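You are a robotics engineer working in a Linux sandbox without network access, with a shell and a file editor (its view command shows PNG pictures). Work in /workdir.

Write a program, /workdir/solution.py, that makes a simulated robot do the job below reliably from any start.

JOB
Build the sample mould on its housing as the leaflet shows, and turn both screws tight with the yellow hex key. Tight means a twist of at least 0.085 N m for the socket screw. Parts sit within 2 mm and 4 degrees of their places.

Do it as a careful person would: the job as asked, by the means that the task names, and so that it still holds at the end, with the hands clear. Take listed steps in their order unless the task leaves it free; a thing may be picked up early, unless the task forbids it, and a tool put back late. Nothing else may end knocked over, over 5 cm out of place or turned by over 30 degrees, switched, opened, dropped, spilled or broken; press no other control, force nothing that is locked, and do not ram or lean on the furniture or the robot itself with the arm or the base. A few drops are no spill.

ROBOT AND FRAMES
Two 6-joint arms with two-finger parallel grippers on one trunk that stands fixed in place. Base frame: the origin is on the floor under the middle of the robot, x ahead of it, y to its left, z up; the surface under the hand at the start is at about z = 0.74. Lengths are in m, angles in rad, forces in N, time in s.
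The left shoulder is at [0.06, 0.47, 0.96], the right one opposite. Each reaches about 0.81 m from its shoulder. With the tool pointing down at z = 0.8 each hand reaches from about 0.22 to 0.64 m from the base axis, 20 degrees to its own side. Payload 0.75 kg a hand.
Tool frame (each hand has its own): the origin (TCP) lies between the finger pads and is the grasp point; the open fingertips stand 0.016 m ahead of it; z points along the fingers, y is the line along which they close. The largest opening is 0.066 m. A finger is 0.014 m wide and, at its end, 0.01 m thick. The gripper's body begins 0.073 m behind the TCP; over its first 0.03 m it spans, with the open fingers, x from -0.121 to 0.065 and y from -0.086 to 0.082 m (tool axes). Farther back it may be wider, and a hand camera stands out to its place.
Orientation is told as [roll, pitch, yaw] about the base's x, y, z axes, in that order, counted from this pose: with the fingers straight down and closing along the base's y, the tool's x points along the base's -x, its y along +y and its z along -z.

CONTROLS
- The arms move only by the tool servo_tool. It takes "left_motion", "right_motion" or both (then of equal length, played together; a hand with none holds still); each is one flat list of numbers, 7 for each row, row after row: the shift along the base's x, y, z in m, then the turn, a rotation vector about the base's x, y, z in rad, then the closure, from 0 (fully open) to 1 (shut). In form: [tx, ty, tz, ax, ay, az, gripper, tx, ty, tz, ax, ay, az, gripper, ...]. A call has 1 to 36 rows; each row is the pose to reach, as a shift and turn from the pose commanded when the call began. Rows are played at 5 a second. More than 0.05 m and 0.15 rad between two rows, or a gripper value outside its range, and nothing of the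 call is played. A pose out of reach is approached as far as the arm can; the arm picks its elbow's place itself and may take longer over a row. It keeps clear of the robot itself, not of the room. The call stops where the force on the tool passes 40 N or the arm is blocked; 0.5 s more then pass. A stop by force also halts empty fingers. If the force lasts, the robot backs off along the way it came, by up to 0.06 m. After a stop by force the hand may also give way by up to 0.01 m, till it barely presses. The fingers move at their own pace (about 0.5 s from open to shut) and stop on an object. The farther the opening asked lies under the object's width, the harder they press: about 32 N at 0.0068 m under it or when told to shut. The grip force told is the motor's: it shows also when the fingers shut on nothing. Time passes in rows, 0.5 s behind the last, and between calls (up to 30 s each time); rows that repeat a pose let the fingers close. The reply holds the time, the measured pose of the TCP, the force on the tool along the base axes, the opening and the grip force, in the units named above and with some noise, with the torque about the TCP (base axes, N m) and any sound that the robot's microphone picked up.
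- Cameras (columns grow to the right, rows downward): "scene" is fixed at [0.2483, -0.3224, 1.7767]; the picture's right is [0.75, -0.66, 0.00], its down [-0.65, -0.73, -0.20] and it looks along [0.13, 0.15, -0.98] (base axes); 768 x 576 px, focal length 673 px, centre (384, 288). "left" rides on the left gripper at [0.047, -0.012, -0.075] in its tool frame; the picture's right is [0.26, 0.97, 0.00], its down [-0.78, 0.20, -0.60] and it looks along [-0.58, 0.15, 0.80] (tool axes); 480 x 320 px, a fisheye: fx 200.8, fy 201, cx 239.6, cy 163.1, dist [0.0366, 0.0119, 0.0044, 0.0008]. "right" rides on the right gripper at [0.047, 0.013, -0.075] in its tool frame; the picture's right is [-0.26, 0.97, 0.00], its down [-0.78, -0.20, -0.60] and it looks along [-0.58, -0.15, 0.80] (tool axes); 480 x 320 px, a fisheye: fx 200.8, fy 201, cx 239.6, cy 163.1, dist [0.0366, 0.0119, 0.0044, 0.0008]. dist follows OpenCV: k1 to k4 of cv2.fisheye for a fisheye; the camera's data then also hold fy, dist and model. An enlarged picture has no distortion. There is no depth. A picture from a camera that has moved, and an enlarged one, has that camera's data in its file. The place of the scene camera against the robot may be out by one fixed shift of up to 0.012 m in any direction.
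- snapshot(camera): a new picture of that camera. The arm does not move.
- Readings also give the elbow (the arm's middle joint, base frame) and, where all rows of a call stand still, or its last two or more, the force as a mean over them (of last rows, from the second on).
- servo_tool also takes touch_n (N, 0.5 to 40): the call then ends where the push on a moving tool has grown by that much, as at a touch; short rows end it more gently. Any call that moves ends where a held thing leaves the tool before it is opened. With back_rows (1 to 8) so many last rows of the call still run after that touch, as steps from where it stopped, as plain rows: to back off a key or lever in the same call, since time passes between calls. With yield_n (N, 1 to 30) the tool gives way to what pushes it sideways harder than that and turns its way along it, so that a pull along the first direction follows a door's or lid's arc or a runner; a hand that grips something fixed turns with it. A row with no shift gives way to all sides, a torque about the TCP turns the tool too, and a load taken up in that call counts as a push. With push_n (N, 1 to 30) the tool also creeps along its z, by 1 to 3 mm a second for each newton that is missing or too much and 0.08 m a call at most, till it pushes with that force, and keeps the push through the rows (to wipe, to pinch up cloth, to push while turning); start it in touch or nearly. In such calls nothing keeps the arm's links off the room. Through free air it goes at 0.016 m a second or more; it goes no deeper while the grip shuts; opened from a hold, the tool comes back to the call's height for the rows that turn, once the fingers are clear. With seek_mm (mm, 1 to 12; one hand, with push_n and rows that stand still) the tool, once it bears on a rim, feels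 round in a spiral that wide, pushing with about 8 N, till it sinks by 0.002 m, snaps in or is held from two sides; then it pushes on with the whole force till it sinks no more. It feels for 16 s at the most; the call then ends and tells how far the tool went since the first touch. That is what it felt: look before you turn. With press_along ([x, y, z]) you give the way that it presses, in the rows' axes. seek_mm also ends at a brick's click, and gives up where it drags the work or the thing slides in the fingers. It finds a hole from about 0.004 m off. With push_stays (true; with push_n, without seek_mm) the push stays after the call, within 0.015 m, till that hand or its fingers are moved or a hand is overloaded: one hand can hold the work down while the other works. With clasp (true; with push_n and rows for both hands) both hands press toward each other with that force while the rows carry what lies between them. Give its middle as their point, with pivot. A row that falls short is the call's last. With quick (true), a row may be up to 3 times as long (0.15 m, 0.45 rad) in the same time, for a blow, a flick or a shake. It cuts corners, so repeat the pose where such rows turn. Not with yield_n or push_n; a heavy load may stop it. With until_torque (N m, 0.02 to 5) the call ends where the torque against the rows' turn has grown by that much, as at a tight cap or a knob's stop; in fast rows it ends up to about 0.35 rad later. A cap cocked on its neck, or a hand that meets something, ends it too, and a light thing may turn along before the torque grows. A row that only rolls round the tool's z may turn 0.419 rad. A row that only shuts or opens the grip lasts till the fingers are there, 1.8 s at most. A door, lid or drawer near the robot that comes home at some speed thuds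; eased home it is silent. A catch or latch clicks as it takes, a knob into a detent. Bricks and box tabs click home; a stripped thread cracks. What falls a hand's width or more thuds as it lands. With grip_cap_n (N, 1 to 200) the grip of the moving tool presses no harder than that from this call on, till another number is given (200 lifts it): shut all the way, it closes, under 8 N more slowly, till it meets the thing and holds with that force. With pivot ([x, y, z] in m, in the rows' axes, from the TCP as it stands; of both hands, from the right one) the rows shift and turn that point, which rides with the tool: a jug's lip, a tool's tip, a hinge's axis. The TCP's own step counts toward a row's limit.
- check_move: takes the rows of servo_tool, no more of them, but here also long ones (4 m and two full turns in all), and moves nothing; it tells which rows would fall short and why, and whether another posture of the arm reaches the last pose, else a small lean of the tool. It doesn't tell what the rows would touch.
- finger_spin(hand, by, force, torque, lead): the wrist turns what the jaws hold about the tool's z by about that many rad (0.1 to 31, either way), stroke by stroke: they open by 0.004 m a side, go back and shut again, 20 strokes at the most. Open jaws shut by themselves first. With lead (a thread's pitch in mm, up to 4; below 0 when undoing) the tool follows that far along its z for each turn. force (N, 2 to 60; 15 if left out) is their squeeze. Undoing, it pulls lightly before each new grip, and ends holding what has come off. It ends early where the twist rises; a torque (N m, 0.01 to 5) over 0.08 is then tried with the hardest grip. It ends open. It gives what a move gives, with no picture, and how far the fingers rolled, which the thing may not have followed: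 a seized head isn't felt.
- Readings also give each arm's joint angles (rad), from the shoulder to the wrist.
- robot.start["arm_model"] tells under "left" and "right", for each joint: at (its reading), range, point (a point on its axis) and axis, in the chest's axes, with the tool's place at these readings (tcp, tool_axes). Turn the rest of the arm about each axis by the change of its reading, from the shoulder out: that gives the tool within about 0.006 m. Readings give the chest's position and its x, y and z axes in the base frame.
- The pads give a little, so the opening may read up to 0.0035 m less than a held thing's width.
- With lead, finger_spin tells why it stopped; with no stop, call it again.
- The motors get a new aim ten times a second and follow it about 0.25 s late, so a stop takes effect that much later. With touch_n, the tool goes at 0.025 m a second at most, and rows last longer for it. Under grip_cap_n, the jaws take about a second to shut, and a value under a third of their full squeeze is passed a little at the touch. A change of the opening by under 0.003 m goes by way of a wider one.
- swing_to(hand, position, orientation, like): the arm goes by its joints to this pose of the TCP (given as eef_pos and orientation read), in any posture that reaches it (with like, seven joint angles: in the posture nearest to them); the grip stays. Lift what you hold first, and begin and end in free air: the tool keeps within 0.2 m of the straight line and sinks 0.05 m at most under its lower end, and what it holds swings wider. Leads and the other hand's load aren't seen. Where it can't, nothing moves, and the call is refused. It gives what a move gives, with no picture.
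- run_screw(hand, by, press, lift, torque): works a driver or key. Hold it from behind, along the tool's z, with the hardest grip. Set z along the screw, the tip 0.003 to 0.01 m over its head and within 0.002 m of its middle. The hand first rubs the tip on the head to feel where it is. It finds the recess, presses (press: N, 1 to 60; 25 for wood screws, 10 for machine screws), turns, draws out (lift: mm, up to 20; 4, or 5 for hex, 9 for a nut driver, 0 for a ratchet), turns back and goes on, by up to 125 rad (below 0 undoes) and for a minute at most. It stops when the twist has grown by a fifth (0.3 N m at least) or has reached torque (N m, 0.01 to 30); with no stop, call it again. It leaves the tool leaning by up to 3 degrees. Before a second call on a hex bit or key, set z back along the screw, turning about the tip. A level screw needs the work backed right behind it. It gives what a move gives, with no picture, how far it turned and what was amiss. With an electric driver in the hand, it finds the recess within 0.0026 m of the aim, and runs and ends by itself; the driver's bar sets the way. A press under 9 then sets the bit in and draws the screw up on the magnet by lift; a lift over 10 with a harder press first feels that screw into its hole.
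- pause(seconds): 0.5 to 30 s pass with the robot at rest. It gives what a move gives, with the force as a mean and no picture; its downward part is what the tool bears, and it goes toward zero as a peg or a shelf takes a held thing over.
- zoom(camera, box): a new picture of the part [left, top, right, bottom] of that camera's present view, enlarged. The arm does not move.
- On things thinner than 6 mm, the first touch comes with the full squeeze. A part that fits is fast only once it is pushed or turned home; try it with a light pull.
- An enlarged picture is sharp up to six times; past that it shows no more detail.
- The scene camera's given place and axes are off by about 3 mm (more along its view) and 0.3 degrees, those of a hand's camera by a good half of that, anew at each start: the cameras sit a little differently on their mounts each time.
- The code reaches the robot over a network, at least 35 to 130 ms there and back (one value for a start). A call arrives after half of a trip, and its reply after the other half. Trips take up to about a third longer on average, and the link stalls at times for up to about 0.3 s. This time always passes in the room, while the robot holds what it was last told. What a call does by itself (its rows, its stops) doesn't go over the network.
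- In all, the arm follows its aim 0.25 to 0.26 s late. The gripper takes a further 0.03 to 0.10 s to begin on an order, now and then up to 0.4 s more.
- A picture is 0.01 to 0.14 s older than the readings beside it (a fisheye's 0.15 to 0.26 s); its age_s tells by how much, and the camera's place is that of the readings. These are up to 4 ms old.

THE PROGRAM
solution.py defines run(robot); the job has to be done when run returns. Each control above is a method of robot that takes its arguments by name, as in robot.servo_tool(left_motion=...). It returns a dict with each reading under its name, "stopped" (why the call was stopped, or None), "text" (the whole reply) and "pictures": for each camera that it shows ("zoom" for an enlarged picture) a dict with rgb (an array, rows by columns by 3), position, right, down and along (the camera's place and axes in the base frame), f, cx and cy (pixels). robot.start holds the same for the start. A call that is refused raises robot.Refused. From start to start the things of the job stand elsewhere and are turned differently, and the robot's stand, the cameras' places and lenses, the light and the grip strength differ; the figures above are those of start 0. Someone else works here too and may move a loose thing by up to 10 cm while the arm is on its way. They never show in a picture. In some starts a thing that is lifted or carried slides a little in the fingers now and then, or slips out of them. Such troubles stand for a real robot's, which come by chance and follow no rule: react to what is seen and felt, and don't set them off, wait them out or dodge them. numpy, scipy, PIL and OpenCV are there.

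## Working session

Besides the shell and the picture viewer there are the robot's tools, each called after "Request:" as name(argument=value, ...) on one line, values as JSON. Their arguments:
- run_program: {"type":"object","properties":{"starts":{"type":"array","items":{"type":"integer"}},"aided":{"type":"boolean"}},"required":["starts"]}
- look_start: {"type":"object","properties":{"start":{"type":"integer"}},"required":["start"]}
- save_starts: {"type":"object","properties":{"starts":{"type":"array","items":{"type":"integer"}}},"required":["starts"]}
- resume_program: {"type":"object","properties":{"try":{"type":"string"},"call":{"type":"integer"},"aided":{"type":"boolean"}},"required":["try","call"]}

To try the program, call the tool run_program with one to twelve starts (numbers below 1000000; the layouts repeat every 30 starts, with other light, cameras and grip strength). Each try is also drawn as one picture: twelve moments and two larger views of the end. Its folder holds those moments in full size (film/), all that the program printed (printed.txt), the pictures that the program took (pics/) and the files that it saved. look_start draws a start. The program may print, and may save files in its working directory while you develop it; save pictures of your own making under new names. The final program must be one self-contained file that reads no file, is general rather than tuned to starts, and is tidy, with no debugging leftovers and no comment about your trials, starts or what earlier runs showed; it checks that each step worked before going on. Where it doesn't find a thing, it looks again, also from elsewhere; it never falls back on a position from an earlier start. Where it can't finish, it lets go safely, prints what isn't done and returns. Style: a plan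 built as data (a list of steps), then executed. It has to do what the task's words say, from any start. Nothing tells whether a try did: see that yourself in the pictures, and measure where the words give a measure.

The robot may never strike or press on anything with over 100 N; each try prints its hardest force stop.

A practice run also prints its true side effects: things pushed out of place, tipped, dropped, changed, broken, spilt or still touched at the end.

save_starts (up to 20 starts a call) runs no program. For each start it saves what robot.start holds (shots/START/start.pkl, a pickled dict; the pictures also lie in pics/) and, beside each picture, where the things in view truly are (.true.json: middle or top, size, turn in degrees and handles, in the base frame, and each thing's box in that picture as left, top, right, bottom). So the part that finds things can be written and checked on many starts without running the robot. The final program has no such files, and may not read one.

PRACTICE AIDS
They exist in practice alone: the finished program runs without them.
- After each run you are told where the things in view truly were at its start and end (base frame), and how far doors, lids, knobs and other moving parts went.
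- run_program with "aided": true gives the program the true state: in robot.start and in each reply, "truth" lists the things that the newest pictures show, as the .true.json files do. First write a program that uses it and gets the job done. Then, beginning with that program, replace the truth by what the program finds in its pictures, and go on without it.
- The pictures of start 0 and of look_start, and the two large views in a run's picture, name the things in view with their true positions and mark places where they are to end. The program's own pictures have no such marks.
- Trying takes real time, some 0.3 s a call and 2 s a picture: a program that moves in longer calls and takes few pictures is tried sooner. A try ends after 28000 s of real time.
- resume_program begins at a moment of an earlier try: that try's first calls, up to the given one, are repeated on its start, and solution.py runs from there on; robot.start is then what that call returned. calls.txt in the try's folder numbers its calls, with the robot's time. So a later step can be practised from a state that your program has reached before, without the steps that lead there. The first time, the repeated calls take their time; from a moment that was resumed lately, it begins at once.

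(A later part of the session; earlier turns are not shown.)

```bash
cd /workdir && cat src/f_arm.py src/g_cell.py
```

```text
# ---------------------------------------------------------------- the arms

WIDEST = 0.066
ERROR_SIZES = np.r_[np.array([0.7, 0.7, 0.7, 1.0, 3.0, 3.0]) * DEG, np.ones(3) * 8 * MM]
WOBBLE = np.r_[np.ones(3) * 1.0 * MM, np.ones(3) * 0.3 * DEG]
JITTER = np.r_[np.ones(3) * 0.1 * MM, np.ones(3) * 0.05 * DEG]
AIM_WEIGHTS = np.array([1, 1, 0.4, 0.025, 0.025, 0.025])
SAG = np.array([0, 50, 22, 75, 40, 0]) * 1e-3
GIVE = np.array([9, 4.6, 4, 12.5, 11.3, 50]) * 1e-3
STICKING = np.array([3, 10, 10.5, 3.5, 5, 4]) * 1e-3
JOINT_COSTS = np.array([0.1, 0.05, 0.05, 0.14, 0.14, 0.03])
CREEP_SHARES = np.array([0.85, 0.8, 0.7, 0.6, 0.6, 0.6])
CREEP_STEPS = np.array([0.5, 1.2, 1.65, 2, 2, 2]) * 1e-3


class Trouble(Exception):
    """A step went wrong in a way that another go may mend."""


class Stopped(Trouble):
    """The robot ended a move early."""


class Arm(Node):
    """One arm; the node is the pose where its tool truly is.

    The errors are the offsets of the six joints, the shift of the arm's base, and a rest that
    changes with the posture. The joints stick and sag, so each one is commanded beyond its aim.
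    """

    def __init__(self, robot, side, belief):
        super().__init__(np.eye(4))
        self.robot, self.side, self.belief = robot, side, belief
        self.sign = 1 if side == 'left' else -1
        self.chain = Chain(robot.start['arm_model'][side], np.array(robot.start['chest position']))
        self.errors = np.zeros(15)
        self.learnt, self.urge, self.restless = np.zeros((2, 6)), np.zeros(6), False
        self.opening, self.held, self.gripped, self.other = WIDEST, None, 0.0, None
        self.press, self.hop, self.mishaps = 0.0, None, []
        self.q = self.command = np.array(robot.start[side + '_joint angles'])[Chain.REAL]
        belief.enter(self, np.diag(np.r_[ERROR_SIZES, WOBBLE] ** 2))
        self.sense(robot.start)
        picture = robot.start['pictures'][side]
        self.camera = Node(inv(self.T) @ camera_pose(picture), self)
        self.lens = picture['f'], np.array([picture['cx'], picture['cy']]), np.array(picture['rgb'].shape[1::-1])
        belief.enter(self.camera, spread_of((2, 2, 3), 0.2))

    def true_pose(self, q):
        return nudged(shifted(self.chain.fk(q + self.errors[:6]), self.errors[6:9]), self.errors[9:])

    def joints_for(self, T):
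        """The joint readings at which the tool is truly at this pose, or None."""
        q = self.chain.ik(shifted(nudged(T, -self.errors[9:]), -self.errors[6:9]))
        return None if q is None else q - self.errors[:6]

    def sensitivity(self):
        G = np.c_[self.chain.jacobian(self.q + self.errors[:6]), np.eye(6)[:, :3], np.eye(6)]
        return block_diag(self.T[:3, :3].T, self.T[:3, :3].T) @ G

    def correct(self, step):
        self.errors += step
        self.T = self.true_pose(self.q)

    def sense(self, reply):
        axes = Rotation.from_euler('xyz', reply[self.side + '_orientation']).as_matrix() @ TOOL_DOWN
        coarse = np.array(reply[self.side + '_joint angles'])[Chain.REAL]
        q = self.chain.ik(pose(reply[self.side + '_eef_pos'], axes))
        q = coarse if q is None or np.abs(q - coarse).max() > 0.1 else q
        kept = np.exp(-norm(q - self.q) / 0.6)
        self.errors[9:] *= kept
        self.belief.fade(self, np.r_[np.ones(9), np.full(6, kept)],
                         np.diag(np.r_[np.zeros(9), WOBBLE ** 2 * (1 - kept ** 2) + JITTER ** 2]))
        self.q, self.T = q, self.true_pose(q)
        self.width = reply[self.side + '_grip_width']
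        self.wrench = np.r_[reply[self.side + '_wrist_force'], reply[self.side + '_torque']]
        self.shape = hand_shape(round(self.width / MM), self.sign)

    def call(self, control, **arguments):
        reply = getattr(self.robot, control)(**arguments)
        self.sense(reply)
        self.other.sense(reply)
        self.restless, self.urge = True, np.zeros(6)
        return reply

    def rest(self):
        """Take the strain off the joints, which would go on creeping towards their commands."""
        if self.restless:
            self.swing(self.q - self.band(self.q).mean(0))
            self.restless = False

    def bodies(self, q=None, loaded=True):
        """The shapes of the hand, of the two links and of the load, each with its pose."""
        q = self.q if q is None else q
        T, (_, points, axes) = self.true_pose(q), self.chain.frames(q)
        found = [(self.shape, T)]
        for a, b in (points[1:3], points[2:4]):
            along = unit(b - a)
            found.append((LINK_SHAPE, pose(a, np.c_[np.cross(axes[1], along), axes[1], along])))
        return found + ([(self.held.shape, T @ self.held.T)] if self.held and loaded else [])

    def band(self, q):
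        """By how much each joint ends beyond its command when it turns forward (first row) and backward."""
        T, points, axes = self.chain.frames(q)
        lever, outer = (np.cross(at - points, axes)[:, 2] for at in ((T[:3, 3] + points[3]) / 2, T[:3, 3]))
        load = (WEIGHTS.get(self.held.kind, 0) if self.held else 0) - self.press
        middle = SAG * lever + GIVE * outer * load
        half = STICKING * (1 + np.array([0, 2.3 * lever[1] + 0.16 * outer[1] * load, 0, 0, 0, 0]))
        return np.array([middle - half, middle + half]) + self.learnt

    def play(self, commands, openings=None, **stops):
        """Send joint commands as rows of poses."""
        openings = [self.opening] * len(commands) if openings is None else openings
        rows, last = [], self.command
        for command, opening in zip(commands, openings):
            step = gap(self.chain.fk(last), self.chain.fk(command))
            count = 1 + int(max(norm(step[:3]) / 0.044, norm(step[3:]) / 0.14))
            rows += [(last + (command - last) * (k + 1) / count, opening) for k in range(count)]
            last = command
        for first in range(0, len(rows), 36):
            begin = self.chain.fk(self.command)
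            motion = [np.r_[gap(begin, self.chain.fk(command)), np.clip(1 - opening / WIDEST, 0, 1)]
                      for command, opening in rows[first:first + 36]]
            self.command, self.opening = rows[first:first + 36][-1]
            self.check(self.call('servo_tool', **{self.side + '_motion': np.concatenate(motion).tolist()}, **stops))

    def swing(self, command):
        """Send one joint command. This is far more exact than a row."""
        T = self.chain.fk(command)
        try:
            reply = self.call('swing_to', hand=self.side, position=T[:3, 3].tolist(),
                              orientation=Rotation.from_matrix(T[:3, :3] @ TOOL_DOWN).as_euler('xyz').tolist(),
                              like=np.insert(command, 2, 0).tolist())
        except self.robot.Refused:
            return self.play([command])
        self.command = command
        self.check(reply)

    @property
    def emptied(self):
        return self.held is not None and self.width < self.gripped - 1.8 * MM

    def check(self, reply):
        if reply['stopped']:
            self.command = self.q
            self.learnt[:] = 0
        if self.emptied:
            raise Trouble(f'the {self.held.kind} has left the {self.side} hand')
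        if reply['stopped']:
            raise Stopped(f'the {self.side} hand was stopped: {reply["stopped"]}')

    def commands_for(self, path):
        """The commands that give these joint readings, and which way each joint turns last (or 0)."""
        lag, anchor, ways, commands = self.q - self.command, self.q, np.zeros(6), []
        for q in path:
            turning = np.abs(q - anchor) > 0.3e-3
            ways = np.where(turning, np.sign(q - anchor), ways)
            anchor = np.where(turning, q, anchor)
            command = q - np.where(ways == 0, lag, np.where(ways > 0, *self.band(q)))
            command[2] = max(command[2], self.chain.crook + 0.08)
            commands.append(command)
        return commands, ways

    def follow(self, path, **stops):
        """Go through these joint readings, one to a row."""
        self.learnt *= 0.5
        self.play(self.commands_for(path)[0], **stops)

    def step_to(self, q, free=True):
        """One short move. In free air, learn from where the joints end."""
        before = self.q
        (command,), ways = self.commands_for([q])
        slack = command - (q - before) - self.command
        if np.abs(q - before).max() > 8e-3 and np.abs(slack).max() > 12e-3:
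            self.swing(self.command + 0.85 * slack)
        self.swing(command)
        if free:
            stuck = (self.q - before) * ways < np.minimum(0.3 * np.abs(q - before), 1.5e-3)
            news = (self.q - q) * np.abs(ways) - stuck * ways * 0.05 * np.ptp(self.band(q), axis=0)
            self.learnt += np.where(ways > 0, [news, 0.3 * news], [0.3 * news, news])
            self.learnt = np.clip(self.learnt, -0.02, 0.02)

    def line_to(self, T, stride):
        """The joint readings along a straight line, so many metres apart."""
        step = gap(self.T, T)
        count = 1 + int(max(norm(step[:3]) / stride, norm(step[3:]) / (4 * stride)))
        path = [self.joints_for(between(self.T, T, (k + 1) / count)) for k in range(count)]
        if any(q is None for q in path) or np.abs(np.diff([self.q] + path, axis=0)).max() > 1.5:
            raise Trouble(f'the {self.side} hand cannot reach that far')
        return path

    def glide(self, T, stride=0.025, free=True):
        for q in self.line_to(T, stride):
            self.step_to(q, free)

    def miss(self, T, point):
        return np.r_[carry(T, point) - carry(self.T, point), gap(self.T, T)[3:]]

    def creep(self, T, point):
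        """One step of a slow servo that brings a point of the tool to its place in this pose."""
        A = self.chain.jacobian(self.q + self.errors[:6], point) * AIM_WEIGHTS[:, None]
        step = np.linalg.solve(A.T @ A + np.diag(JOINT_COSTS ** 2), A.T @ (self.miss(T, point) * AIM_WEIGHTS))
        urge = np.clip(np.where(step * self.urge > 0, self.urge + 0.28 * step, 1e-6 * step), -0.012, 0.012)
        band = self.band(self.q)
        lead = CREEP_SHARES * np.ptp(band, axis=0) / 2 * np.clip(step / CREEP_STEPS, -1, 1)
        self.swing(self.q - band.mean(0) + lead + 0.52 * step + urge)
        self.urge = urge

    def settle(self, T, point, sideways, height, tries=8):
        """Creep till the point is within so many mm of its place."""
        for _ in range(tries):
            miss = self.miss(T, point) / MM
            if norm(miss[:2]) < sideways and abs(miss[2]) < height:
                return
            self.creep(T, point)

    def grip(self, opening, pace=0.008):
        """Open or shut the fingers, by so many metres a row."""
        self.rest()
        count = int(np.clip(abs(opening - self.width) / pace, 1, 8))
        self.play([self.command] * (count + 2), list(np.linspace(self.width, opening, count + 1)[1:]) + [opening] * 2)
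        return self.width

    def fisheye(self, points, T=None):
        """Where points lie in the hand camera's picture."""
        f, centre, _ = self.lens
        local = carry(inv((self.T if T is None else T) @ self.camera.T), points)
        aside = np.linalg.norm(local[:, :2], axis=1, keepdims=True) + 1e-9
        angle = np.arctan2(aside, local[:, 2:])
        return centre + f * angle * (1 + 0.04 * angle ** 2) * local[:, :2] / aside


# ---------------------------------------------------------------- the work cell: free paths and looks

def tool_pose(position, yaw, tilt=0.0):
    """The tool pointing down and, by the tilt, towards the heading that its camera looks in."""
    return pose(position, rot(UP * yaw) @ rot([0, -tilt, 0]) @ TOOL_DOWN)


class Cell:
    """The robot and all that is known of the things before it."""

    def __init__(self, robot):
        self.robot, self.belief, self.things, self.errand = robot, Belief(), [], None
        self.arms = [Arm(robot, side, self.belief) for side in ('left', 'right')]
        self.arms[0].other, self.arms[1].other = self.arms[::-1]
        self.overview = robot.start['pictures']['scene']
        self.scene = Node(camera_pose(self.overview))
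        self.belief.enter(self.scene, spread_of((5, 5, 8), 0.3))
        self.rest_poses = {arm: self.rest_pose(arm) for arm in self.arms}

    @property
    def housing(self):
        return self.all_of('housing')[0]

    def add(self, kind, T, spread):
        thing = Thing(kind, T)
        self.things.append(thing)
        self.belief.enter(thing, spread)
        return thing

    def all_of(self, kind):
        return [thing for thing in self.things if thing.kind == kind]

    def obstacles(self, without=(), table=TABLE):
        bodies = [(t.shape, t.world) for t in self.things if t not in without and t.parent not in self.arms]
        return Obstacles(bodies + [(PLATFORM, np.eye(4))], table)

    # -- moving

    def raised(self, arm, q, height):
        """The posture with the tool lifted: straight up or, near the end of its reach, round the shoulder."""
        T, points, axes = arm.chain.frames(q)
        wrist = points[3] - points[0]
        far = norm(wrist + UP * height) > max(norm(wrist), 0.6)
        lifted = arm.chain.ik(shifted(T, rot(-axes[1] * height / norm(wrist)) @ wrist - wrist if far else UP * height))
        return q if lifted is None or np.abs(lifted - q).max() > 1.2 else lifted

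    def routes(self, arm, goal):
        """Ways to a posture, by their corners: direct, over the top, drawn in, and at last by random ones."""
        start, random = arm.q, np.random.default_rng(0)

        def by_way_of(height, middle):
            up, down = ([q] + [self.raised(arm, q, h) for h in sorted({0.04, height})] for q in (start, goal))
            return up + middle + down[::-1]

        def tucked(q):
            return np.array([q[0], -0.35, 1.75, 0, 1.5, q[5]])

        if np.abs(goal - start).max() < 0.5:
            yield [start, goal]
        for height in (0.04, 0.09, 0.15, 0.22):
            yield by_way_of(height, [])
        for height, middle in product((0.08, 0.16), ([(start + goal) / 2], [start, goal])):
            yield by_way_of(height, [tucked(q) for q in middle])
        for _ in range(25):
            q = tucked((start + goal) / 2) + random.normal(size=6) * [0.4, 0.3, 0.25, 0.4, 0.3, 0.8]
            if arm.chain.room(q) > 0.1 and q[4] > 0.3:
                yield by_way_of(random.uniform(0.05, 0.2), [q])

    def rows_along(self, arm, corners):
        """Joint readings along a route, one to a row, with rounded corners and a soft start and stop."""
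        fine = np.vstack([np.linspace(a, b, 9)[:-1] for a, b in zip(corners, corners[1:])] + corners[-1:])
        poses = [arm.chain.fk(q) for q in fine]
        steps = [gap(a, b) for a, b in zip(poses, poses[1:])]
        clock = np.cumsum([0] + [max(norm(s[:3]) / 0.036, norm(s[3:]) / 0.125, 1e-6) for s in steps])
        times = np.linspace(0, clock[-1], int(clock[-1]) + 2)
        rows = np.array([np.interp(times, clock, column) for column in fine.T]).T
        padded = np.vstack([rows[:1], rows, rows[-1:], rows[-1:]])
        return (padded[:-2] + padded[1:-1] + padded[2:]) / 3

    def free_route(self, arm, goal, care=1.0):
        obstacles, partner = self.obstacles(), Obstacles(arm.other.bodies(), 0)
        ends = [(arm.true_pose(q)[:3, 3], obstacles.room(arm.bodies(q), 0.02)) for q in (arm.q, goal)]
        apart = min(0.045, 0.8 * partner.room(arm.bodies(), 0.06))

        def free(q):
            bodies = arm.bodies(q)
            margin = min([0.02 * care] + [min(0.7 * care * room, room) - MM + 0.15 * care * norm(bodies[0][1][:3, 3] - at)
                                          for at, room in ends])
            return obstacles.room(bodies, 0.02) >= margin and partner.room(bodies, 0.05) >= apart

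        for corners in self.routes(arm, goal) if free(goal) else ():
            rows = self.rows_along(arm, corners)
            if all(free(q) for q in rows[::-1]) and all(free(q) for q in (rows[1:] + rows[:-1]) / 2):
                return list(rows)
        return None

    def travel(self, arm, T, alone=False):
        """Bring the tool to a pose by the roomiest kind of path; the other arm makes way if need be."""
        goal = arm.joints_for(T)
        self.errand = self.errand if alone else (arm, T)
        if goal is None or arm.chain.room(goal) < 0:
            raise Trouble(f'the {arm.side} hand cannot reach its place')
        for care in (1.0, 0.55, 0.55, 0.25):
            rows = self.free_route(arm, goal, care)
            if rows:
                return self.go(arm, rows)
            if care < 1 and not alone:
                with suppress(Trouble):
                    self.park(arm.other, alone=True)
        raise Trouble(f'the {arm.side} hand has no free path')

    def go(self, arm, rows):
        """Follow a route: step by step where it is narrow."""
        obstacles = self.obstacles()
        for narrow, stretch in groupby(rows, lambda q: obstacles.room(arm.bodies(q), 0.011) < 0.011):
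            stretch = list(stretch)
            if narrow:
                for q in stretch:
                    arm.step_to(q)
            else:
                arm.follow(stretch + stretch[-1:])

    def open_hand(self, arm, opening):
        """Raise the empty hand till its fingers have room to move, and set them."""
        obstacles, hand = self.obstacles(), hand_shape(round(WIDEST / MM), arm.sign)
        postures = [self.raised(arm, arm.q, height) for height in np.arange(0, 0.16, 0.02)]
        count = np.argmax([obstacles.room([(hand, arm.true_pose(q))], 0.008) >= 0.008 for q in postures])
        if count:
            arm.follow(postures[1:count + 1] + postures[count:count + 1])
        arm.play([arm.command] * 2, [opening] * 2)

    def rest_pose(self, arm):
        """A pose beside the robot in which this arm hides little of the table from the scene camera."""
        spots = box_corners(np.arange(0.22, 0.8, 0.04), np.arange(-0.7, 0.6, 0.04), (TABLE,))
        options = []
        for swing in arm.sign * np.array([1.2, 1.7, 2.2, 2.6]):
            T = tool_pose(arm.chain.shoulder + 0.265 * heading(swing) + UP * 0.12, swing)
            seen = in_sight(self.scene.world[:3, 3], spots, [], arm.bodies(arm.joints_for(T)))
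            options.append((0.01 * abs(swing) - seen.mean(), T))
        return min(options, key=lambda option: option[0])[1]

    def parked(self, arm):
        return norm(gap(arm.T, self.rest_poses[arm])[:3]) < 0.06

    def park(self, arm, alone=False):
        if not self.parked(arm):
            self.travel(arm, self.rest_poses[arm], alone)

    # -- looking

    def screens(self):
        hands = [(hand_shape(round(arm.width / MM), arm.sign, False), arm.T) for arm in self.arms]
        return hands + [body for arm in self.arms for body in arm.bodies()[1:3]]

    def zoom(self, camera, pixels, size, least, node):
        """An enlarged view that takes in these pixels."""
        low, high = pixels.min(0), pixels.max(0)
        extent = np.minimum(np.maximum(high - low, least), size)
        corner = np.clip((low + high - extent) / 2, 0, size - extent)
        box = [int(v) for v in np.r_[corner, corner + extent]]
        picture = self.robot.zoom(camera=camera, box=box)['pictures']['zoom']
        return View(picture, node, self.screens())

    def hand_view(self, arm, points, margin=10):
        arm.rest()
        size = arm.lens[2]
        pixels = arm.fisheye(points)
        pixels = np.clip(np.vstack([pixels - margin, pixels + margin]), size * [0.14, 0.02], size * [0.86, 0.98])
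        return self.zoom(arm.side, pixels, size, 56, arm.camera)

    def scene_view(self, points, margin=8):
        whole = View(self.overview, self.scene)
        pixels = whole.project(points)[0]
        return self.zoom('scene', np.vstack([pixels - margin, pixels + margin]), whole.size, whole.size / 6, self.scene)

    def study(self, views, things, sure=(), least=0.45, tries=800):
        """Fit the things to the views. If the views bear them out, and each sure one too, learn from it."""
        things = [t for t in things if any(v.inside(v.project(t.corners)[0], -20).any() for v in views) or t in sure]
        if not things:
            return False
        fit = self.belief.fit(views, things, self.things).run(tries)
        if min([fit.quality()] + [fit.quality([thing]) for thing in sure]) < least:
            fit.undo()
            return False
        self.belief.absorb(fit)
        return True

    def sights(self):
        return [thing for thing in self.things if thing.kind != 'leaflet']

    def find_fingertips(self, arm):
        """Learn where the camera sits against the open fingers."""
        tips = Node(np.eye(4), arm, fingertip_shape(arm.width / MM))
        view = self.hand_view(arm, carry(arm.T, np.vstack(tips.shape.lines)))
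        view.screens = []
        fit = self.belief.fit([view], [tips]).run(2000)
        if fit.quality() < 0.7:
            fit.undo()
            return False
        self.belief.absorb(fit)
        return True

    def calibrate(self, side):
        """Learn an arm's errors from wide views of the table in different postures."""
        arm, learnt = self.arms[side == 'right'], []
        self.park(arm.other)
        bearing = np.arctan2(*(self.housing.middle - arm.chain.shoulder)[1::-1])
        for k, (reach, swing, yaw, tilt) in enumerate(((0.33, 0, 0, 0.2), (0.42, 0.4, -1.2, 0.3), (0.36, -0.15, 1.3, 0))):
            position = arm.chain.shoulder + reach * heading(bearing + arm.sign * swing) - UP * (0.01 + 0.015 * k)
            self.travel(arm, tool_pose(position, bearing + arm.sign * yaw, tilt))
            if k == 0:
                self.find_fingertips(arm)
            view = self.hand_view(arm, carry(arm.camera.world, [[-0.7, -0.6, 1], [0.7, 0.45, 1]]), 0)
            learnt.append(self.study([view], self.sights(), tries=2000))
        if not any(learnt):
            raise Trouble(f'the {side} hand does not recognise the table')

    def vantage(self, arm, marks, avoid, floor=TABLE):
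        """A pose from which this arm sees the marks well, and across the other arm's line of sight."""
        target = marks.mean(0)
        options = [arm.T]
        for distance, azimuth, slope, angle in product((0.17, 0.23, 0.3, 0.4), range(0, 360, 20), (20, 35, 50), (40, 52)):
            T = tool_pose((0, 0, 0), azimuth * DEG, (90 - slope - angle) * DEG)
            way = heading(azimuth * DEG) * np.cos(slope * DEG) - UP * np.sin(slope * DEG)
            options.append(shifted(T, target - distance * way - carry(T, arm.camera.T[:3, 3])))
        eyes = (np.array(options) @ arm.camera.T)[:, :3, 3]
        distances = np.linalg.norm(target - eyes, axis=1)
        alike = (target - eyes) @ unit(target - arm.other.camera.world[:3, 3]) / distances
        costs = 0.5 * strain(arm, np.array(options)) + (distances / 0.2) ** 2 + 5 * alike ** 2
        framed = np.abs(arm.fisheye(marks) / arm.lens[2] - 0.5).max() < 0.33
        costs[0] += -1.5 if framed else np.inf
        obstacles, partner, best = self.obstacles(table=floor), Obstacles(avoid, 0), (np.inf, None)
        for k in np.argsort(costs):
            if costs[k] >= best[0]:
                break
            q = arm.joints_for(options[k])
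            bodies = [] if q is None else arm.bodies(q)
            if bodies and obstacles.room(bodies, 0.03) >= 0.03 and partner.room(bodies, 0.06) >= 0.06:
                seen = in_sight(eyes[k], marks, [body[:2] for body in obstacles.bodies], bodies[:1] + avoid[:3])
                best = min(best, (costs[k] + 8 * (1 - seen.mean()) ** 2, k))
        return None if best[1] is None else options[best[1]]
```

```bash
cd /workdir && cat src/g_survey.py src/h_grips.py
```

```text
# ---------------------------------------------------------------- keeping track of the things

FOUND = 0.68
BENCH = np.array([[-0.272, 0.32], [-0.52, 0.52]])
IN_STAND = spread_of((1, 1, 0.3), (1.5, 1.5, 2))


class Surveyor(Cell):
    """Finds the things, at first and whenever one has gone astray."""

    def __init__(self, robot):
        super().__init__(robot)
        self.letdowns, self.scanned, self.stocked = [], None, False

    @property
    def area(self):
        if not self.all_of('housing'):
            return (0.3, 1.0), (-0.5, 0.45)
        return self.housing.middle[:2, None] + BENCH

    def on_table(self, points):
        """Are these points over the bench that the housing is bolted to?"""
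        offsets = (points - self.housing.middle)[:, :2]
        return ((offsets > BENCH[:, 0] + 0.018) & (offsets < BENCH[:, 1] - 0.018)).all()

    def missing(self):
        return [kind for kind, sort in SORTS.items() for _ in range(sort.count - len(self.all_of(kind)))]

    def forget(self, thing):
        self.things.remove(thing)
        self.letdowns.append((thing.kind, thing.middle))

    def scan(self):
        """The scene camera's whole view, pieced together from enlarged pictures."""
        whole = self.robot.snapshot(camera='scene')['pictures']['scene']
        rgb = cv2.resize(np.asarray(whole['rgb'])[..., :3], None, fx=4, fy=4, interpolation=cv2.INTER_CUBIC)
        height, width = np.array(rgb.shape[:2]) // 4
        for row, column in product(range(4), repeat=2):
            box = [int(v) // 4 for v in (column * width, row * height, (column + 1) * width, (row + 1) * height)]
            tile = np.asarray(self.robot.zoom(camera='scene', box=box)['pictures']['zoom']['rgb'])[..., :3]
            tile = cv2.resize(tile, (int(width), int(height)))
            part = rgb[row * height:(row + 1) * height, column * width:(column + 1) * width]
            part[:] = np.clip(tile * np.median((part[::8, ::8] + 1.0) / (tile[::8, ::8] + 1.0)), 0, 255)
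        picture = dict(rgb=rgb, f=4 * whole['f'], cx=4 * whole['cx'], cy=4 * whole['cy'])
        return View(picture, self.scene, self.screens() + [(PLATFORM, np.eye(4))])

    def enrol(self, kind, T):
        tipped = tilt_of(T) > 0.1 or kind in ('pin', 'key')
        spread = spread_of((20, 20, 0.05 + 0.5 * tipped), (0.05 + 2 * tipped, 0.05 + 2 * tipped, 4), T[:3, :3].T)
        gap_below = carry(T, SHAPES[kind].corners)[:, 2].min() - TABLE
        thing = self.add(kind, shifted(T, -UP * gap_below * (abs(gap_below) < 3 * MM)), spread)
        if kind == 'key' and tilt_of(T) < 0.2 and self.all_of('key stand'):
            thing.parent = self.all_of('key stand')[0]
            thing.T = flat(UP * 4 * MM, yaw_of(inv(thing.parent.world) @ T))
            self.belief.enter(thing, IN_STAND)
        return thing

    def seek(self, view, area=None):
        """Search a view for the things that are missing. Places that have let a close look down count less."""
        search, found = Search(view, self.area if area is None else area), []
        for kind in self.missing():
            search.area = self.area if area is None else area
            options = [(worth - sum(0.25 for other, at in self.letdowns if other == kind and area is None
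                                    and norm(at - carry(T, SHAPES[kind].middle)) < 0.006), T)
                       for worth, T in search.find(kind, self.things)]
            worth, T = max(options + [(0, None)], key=lambda option: option[0])
            log('seek', kind, np.round(sorted([o[0] for o in options])[::-1][:3], 2), None if T is None else (np.round(T[:3, 3], 3), round(yaw_of(T) / DEG), round(tilt_of(T) / DEG)))
            if worth > FOUND:
                found.append(self.enrol(kind, T))
        if found:
            self.belief.absorb(self.belief.fit([search.coarse], self.sights(), self.things).fine((4, 3)))
        return found

    def check_loose(self, view):
        """Forget the things that this view should show and doesn't."""
        for thing in [t for t in self.things if t.kind == 'leaflet' or t.parent is None and not t.fixed]:
            fit = self.belief.fit([view.around(thing.corners, 30)], [thing], self.things).run()
            fit.undo()
            if fit.seen.get(thing, 0) > 60 and fit.quality() < 0.4:
                self.things.remove(thing)

    def survey(self):
        for arm in self.arms:
            self.park(arm)
        self.scanned = self.scan()
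        self.check_loose(self.scanned)
        self.seek(self.scanned)
        if not self.all_of('housing'):
            self.look_round()

    def unseen(self, points):
        view = self.scanned
        return ~(view.inside(view.project(points)[0], 40) & view.clear(points, self.things))

    def look_at(self, point):
        """Search the table round a point with a hand's camera, from high enough to miss unknown things."""
        marks = point + box_corners((-0.08, 0, 0.08), (-0.08, 0, 0.08), (0,))
        arm = min(self.arms, key=lambda arm: norm(arm.chain.shoulder - point))
        self.park(arm.other)
        T = self.vantage(arm, marks, [], TABLE + 0.1)
        if T is not None:
            self.travel(arm, T)
            view = self.hand_view(arm, np.vstack([marks, marks + UP * 0.05]), 15)
            self.study([view], self.sights())
            self.seek(view, np.clip(point[:2, None] + np.array([-0.11, 0.11]), *np.transpose(self.area)[..., None]))

    def look_round(self):
        """Look for what is still missing: where it was last thought to be, then where the scene camera can't see."""
        (x0, x1), (y0, y1) = self.area
        points = box_corners(np.linspace(x0 + 0.07, x1 - 0.2, 3), np.linspace(y0 + 0.08, y1 - 0.08, 7), (TABLE,))
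        around = box_corners(np.linspace(-0.07, 0.07, 5), np.linspace(-0.07, 0.07, 5), (0.01,))
        lost = [at * [1, 1, 0] + UP * TABLE for kind, at in self.letdowns[::-1] if kind in self.missing()]
        for point in lost[:2] + sorted(points, key=lambda point: -self.unseen(point + around).mean()):
            if self.missing():
                self.look_at(point)

    def take_stock(self):
        """Make sure that every thing is known."""
        self.stocked = True
        if self.missing():
            self.look_round()
        if self.missing():
            raise Trouble('not to be seen: ' + ', '.join(self.missing()))


# ---------------------------------------------------------------- choosing grips

# Two faces to press on: their heading, distance, half length and heights, and how low the fingertips may end.
Pinch = namedtuple('Pinch', 'turn width half heights lows')
Grip = namedtuple('Grip', 'T width cost')
Hop = namedtuple('Hop', 'arm width take give choice cost')
Stop = namedtuple('Stop', 'station T tool opening')

PINCHES = {
    'ejector plate': [Pinch(0, 50, 50, (0, 10), (2,))],
    'retainer plate': [Pinch(0, 50, 50, (0, 10), (2,))],
    'core plate': [Pinch(0, 50, 70, (0, 20), (4, 10))],
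    'cavity plate': [Pinch(0, 50, 70, (0, 20), (4, 10))],
    'insert': [Pinch(0, 32, 23, (0, 16), (3, 9.5)), Pinch(90, 46, 16, (0, 16), (3,))],
    'bush': [Pinch(0, 26, 27, (11.5, 19.2), (13,)), Pinch(90, 54, 13, (11.5, 19.2), (9, 13))],
    'pin': [Pinch(0, 6, 0, (5, 71), (14, 24, 34, 46))],
    'spring': [Pinch(0, 19.6, 0, (0, 29), (4, 11, 17))],
    'screw': [Pinch(0, 10, 0, (14, 20), (10, 12.5))],
    'key': [Pinch(0, 16, 35, (88, 104), ())],
}
PAD_POINTS = np.array([(x, 0, z) for x in range(-5, 8) for z in range(-5, 16)]) * MM
FINGERTIP = np.array([2, 0, 15]) * MM
HOP_COST = 5.0
HEAVY = ('core plate', 'cavity plate')
HEAVY_REACH = 0.635


@lru_cache(None)
def grips_of(kind):
    """The tool's poses against a part that hold it well, each with a cost."""
    if kind == 'key':
        return [Grip(tool_pose(UP * 0.096, 0, tilt * DEG) @ pose(-UP * 0.003), 0.016, 0) for tilt in range(0, 80, 10)]
    grips, part = {}, Obstacles([(SHAPES[kind], np.eye(4))], -1)
    for pinch, tilt in product(PINCHES[kind], np.arange(-60, 91, 10) * DEG):
        offsets = (0, -4.5, 4.5) if kind == 'screw' else [x for x in (0, -12, 12, -24, 24) if abs(x) <= pinch.half / 2]
        for low, offset, depth in product(pinch.lows, offsets, (4,) if pinch.half else (11, 5, 1, -2)):
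            tip = np.array([offset + depth * np.sin(tilt), 0, low + 7 * abs(np.sin(tilt)) + 1]) * MM
            T = tool_pose(tip, 0, tilt) @ pose(-FINGERTIP)
            x, _, z = carry(T, PAD_POINTS).T / MM
            touch = (np.abs(x) <= max(pinch.half, 1)) & (z >= pinch.heights[0]) & (z <= pinch.heights[1])
            T = flat((0, 0, 0), pinch.turn * DEG) @ T
            hand = hand_shape(round(pinch.width) + 6, 1)
            if touch.sum() > 3 and part.room([(hand, T)], 0.003) > 0.0022:
                lever = np.hypot(x[touch].std(), z[touch].std())
                cost = (2.5 / lever) ** 2 + (x[touch].mean() / 12) ** 2 + (low / 40) ** 2 * (kind == 'pin')
                cost += (kind == 'screw') * abs(offset) * 0.6
                grips[tuple(np.round(T / (2 * MM)).ravel())] = Grip(T, pinch.width * MM, cost)
    return list(grips.values())


@lru_cache(None)
def rakes_of(kind, quarter, skew):
    """The tool's poses with both fingertips behind one side of a plate, square to it but for the skew."""
    rakes, part = [], Obstacles([(SHAPES[kind], np.eye(4))], -1)
    opening, angle = 44 if quarter % 2 else 20, quarter * np.pi / 2 + skew * DEG
    hand = hand_shape(opening, 1)
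    for yaw, tilt in product((0, np.pi), np.arange(-40, 51, 10) * DEG):
        T = tool_pose((0, 0, 0), yaw + angle, tilt)
        T[2, 3] = SHAPES[kind].corners[:, 2].max() - 7 * MM - carry(T, hand.solids[1].corners)[:, 2].min()
        while part.room([(hand, T)], 0.003) < 0.003:
            T = shifted(T, heading(angle) * MM)
        rakes.append(Grip(T, opening * MM, 2 * tilt ** 2))
    return rakes


def twins_of(kind, T):
    """The poses in which a part looks as it does in this one. A round one that lies gets a level y axis."""
    count = 2 if PINCHES[kind][0].half else 24
    first = np.arctan2(T[2, 1], T[2, 0]) if count > 2 and abs(T[2, 2]) < 0.95 else 0
    spins = [flat((0, 0, 0), first + 2 * np.pi * k / count) for k in range(count)]
    if kind == 'spring':
        spins += [turned(S, S[:3, 1] * np.pi, SHAPES[kind].middle) for S in spins]
    return T @ np.array(spins)


def strain(arm, tools):
    """How awkward these poses of the tool are for the arm; infinite where it can't take them."""
    q = arm.chain.postures(nudged(np.eye(4), -np.r_[arm.errors[6:9], 0, 0, 0]) @ tools)
    reach = (arm.chain.upper + arm.chain.fore) * np.cos((q[..., 2] - arm.chain.crook) / 2)
    room = arm.chain.room(q - arm.errors[:6])
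    cost = (np.maximum(reach - 0.52, 0) / 0.035) ** 2 + (np.maximum(0.7 - q[..., 4], 0) / 0.2) ** 2
    cost += (np.maximum(0.4 - room, 0) / 0.2) ** 2 + 6 * (room < 0.1) + (1 + tools[..., 2, 2]) * 1.5
    for T in arm.mishaps:
        alike = (tools[..., :3, :3] * T[:3, :3]).sum((-1, -2)) > 2.85
        cost += 2.0 * (alike & (np.linalg.norm(tools[..., :2, 3] - T[:2, 3], axis=-1) < 0.04))
    return np.where((reach < 0.598) & (room > 0.03) & (q[..., 4] > 0.2), cost, np.inf)


class Station:
    """A pose in which a part is taken or put, and what each grip of each arm costs there.

    The costs are hopeful at first; check() adds what the things round about have to say.
    The hand may slide along the table before it lifts. With rakes for grips, it only pushes.
    """

    def __init__(self, arms, kind, T, obstacles, lift, spares=(14, 7), extra=0.0, weight=1, lifted=True,
                 slide=0 * UP, rakes=None):
        self.arms, self.grips, self.T = arms, rakes or grips_of(kind), T
        self.obstacles, self.lift, self.spares, self.slide = obstacles, lift, spares, slide
        self.poses = T[None] if rakes else twins_of(kind, T)
        self.tools = self.poses[:, None] @ np.array([grip.T for grip in self.grips])
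        solids = hand_shape(min(66, round(PINCHES[kind][0].width) + spares[-1]), 1).solids
        fingers, body = (self.tools[..., 2, :3] @ np.vstack([solid.corners for solid in part]).T
                         + self.tools[..., 2, 3:] - TABLE for part in (solids[:4], solids[4:]))
        above = (fingers.min(-1) > 0.8 * MM) & (body.min(-1) > 8 * MM)
        self.cost = np.full((2,) + above.shape, np.inf)
        for cost, arm in zip(self.cost, arms):
            low = self.tools[above]
            out = np.linalg.norm((low[:, :3, 3] + slide - arm.chain.shoulder)[:, :2], axis=1)
            heavy = np.where(lifted & (kind in HEAVY) & (out > HEAVY_REACH), np.inf, 0)
            cost[above] = extra + heavy + weight * np.maximum(strain(arm, low), strain(arm, pose(UP * lift) @ low))
        self.least = self.cost.min(1).ravel()
        self.stops = {}

    def room(self, arm, tool, opening, slide):
        hand, room = hand_shape(round(opening / MM), arm.sign), 0.006
        for begin, way in ((0 * UP, slide), (slide, UP * self.lift)):
            for share in np.linspace(0, 1, int(norm(way) / 0.016) + 2) if way.any() else ():
                room = self.obstacles.room([(hand, shifted(tool, begin + share * way))], room)
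                if room < 1.2 * MM:
                    return room
        return room

    def check(self, choice):
        """The best way to take this arm and grip here, or None if the check has changed its cost."""
        side, g = divmod(choice, len(self.grips))
        index = side, self.cost[side, :, g].argmin(), g
        if index in self.stops:
            return self.stops[index]
        arm, tool, width = self.arms[side], self.tools[index[1:]], self.grips[g].width
        q, options = arm.joints_for(tool), [(np.inf, 0)]
        shut = self.room(arm, tool, width - MM, self.slide)
        if shut > 1.2 * MM and q is not None and self.obstacles.room(arm.bodies(q)[1:3], 0.01) >= 0.01:
            for k, spare in enumerate(self.spares):
                opening = min(WIDEST, width + spare * MM)
                room = min(shut, self.room(arm, tool, opening, 0 * UP))
                options.append((1.5 * k + ((0.006 - room) / 0.003) ** 2 if room > 1.2 * MM else np.inf, opening))
        cost, opening = min(options)
        self.cost[index] += cost
        self.least = self.cost.min(1).ravel()
        self.stops[index] = Stop(self, self.poses[index[1]], tool, opening)
        return None

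    def stop_for(self, choice):
        """The checked way to take this arm and grip here, or None if there is none."""
        stop = None
        while stop is None and np.isfinite(self.least[choice]):
            stop = self.check(choice)
        return stop

    def best(self):
        """The lowest cost of a grip here, and its hop."""
        while True:
            costs = self.least + np.tile([grip.cost for grip in self.grips], 2)
            choice = costs.argmin()
            if costs[choice] == np.inf:
                return np.inf, None
            stop = self.check(choice)
            if stop:
                return costs[choice], self.hop(choice, stop, stop, costs[choice])

    def hop(self, choice, take, give, cost):
        side, g = divmod(choice, len(self.grips))
        return Hop(self.arms[side], self.grips[g].width, take, give, choice, cost)


def cheapest_chain(source, relays, goals, limit=60.0):
    """The cheapest hops from the source to a goal, by way of two relays at most; None if there are none."""
    stations = relays + goals
    gripping = np.tile([grip.cost for grip in source.grips], 2) + HOP_COST
    for _ in range(4000):
        least = np.array([station.least for station in stations])
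        holding, layers, best = source.least + gripping, [], (limit, None, None)
        for hop in range(3 if relays else 1):
            choices = (holding + least).argmin(1)
            arrived = (holding + least).min(1)
            goal = len(relays) + arrived[len(relays):].argmin()
            best = min(best, (arrived[goal], hop, goal), key=lambda option: option[0])
            leaving = (arrived[:, None] + least + gripping)[:max(len(relays), 1)]
            layers.append((choices, leaving.argmin(0)))
            holding = leaving.min(0)
        cost, last, end = best
        if last is None:
            return None
        chain = []
        for hop in range(last, -1, -1):
            choice = layers[hop][0][end]
            begin = layers[hop - 1][1][choice] if hop else None
            take, give = (stations[begin] if hop else source).check(choice), stations[end].check(choice)
            chain.insert(0, source.hop(choice, take, give, cost))
            end = begin
        if all(hop.take and hop.give for hop in chain):
            return chain
    return None
```

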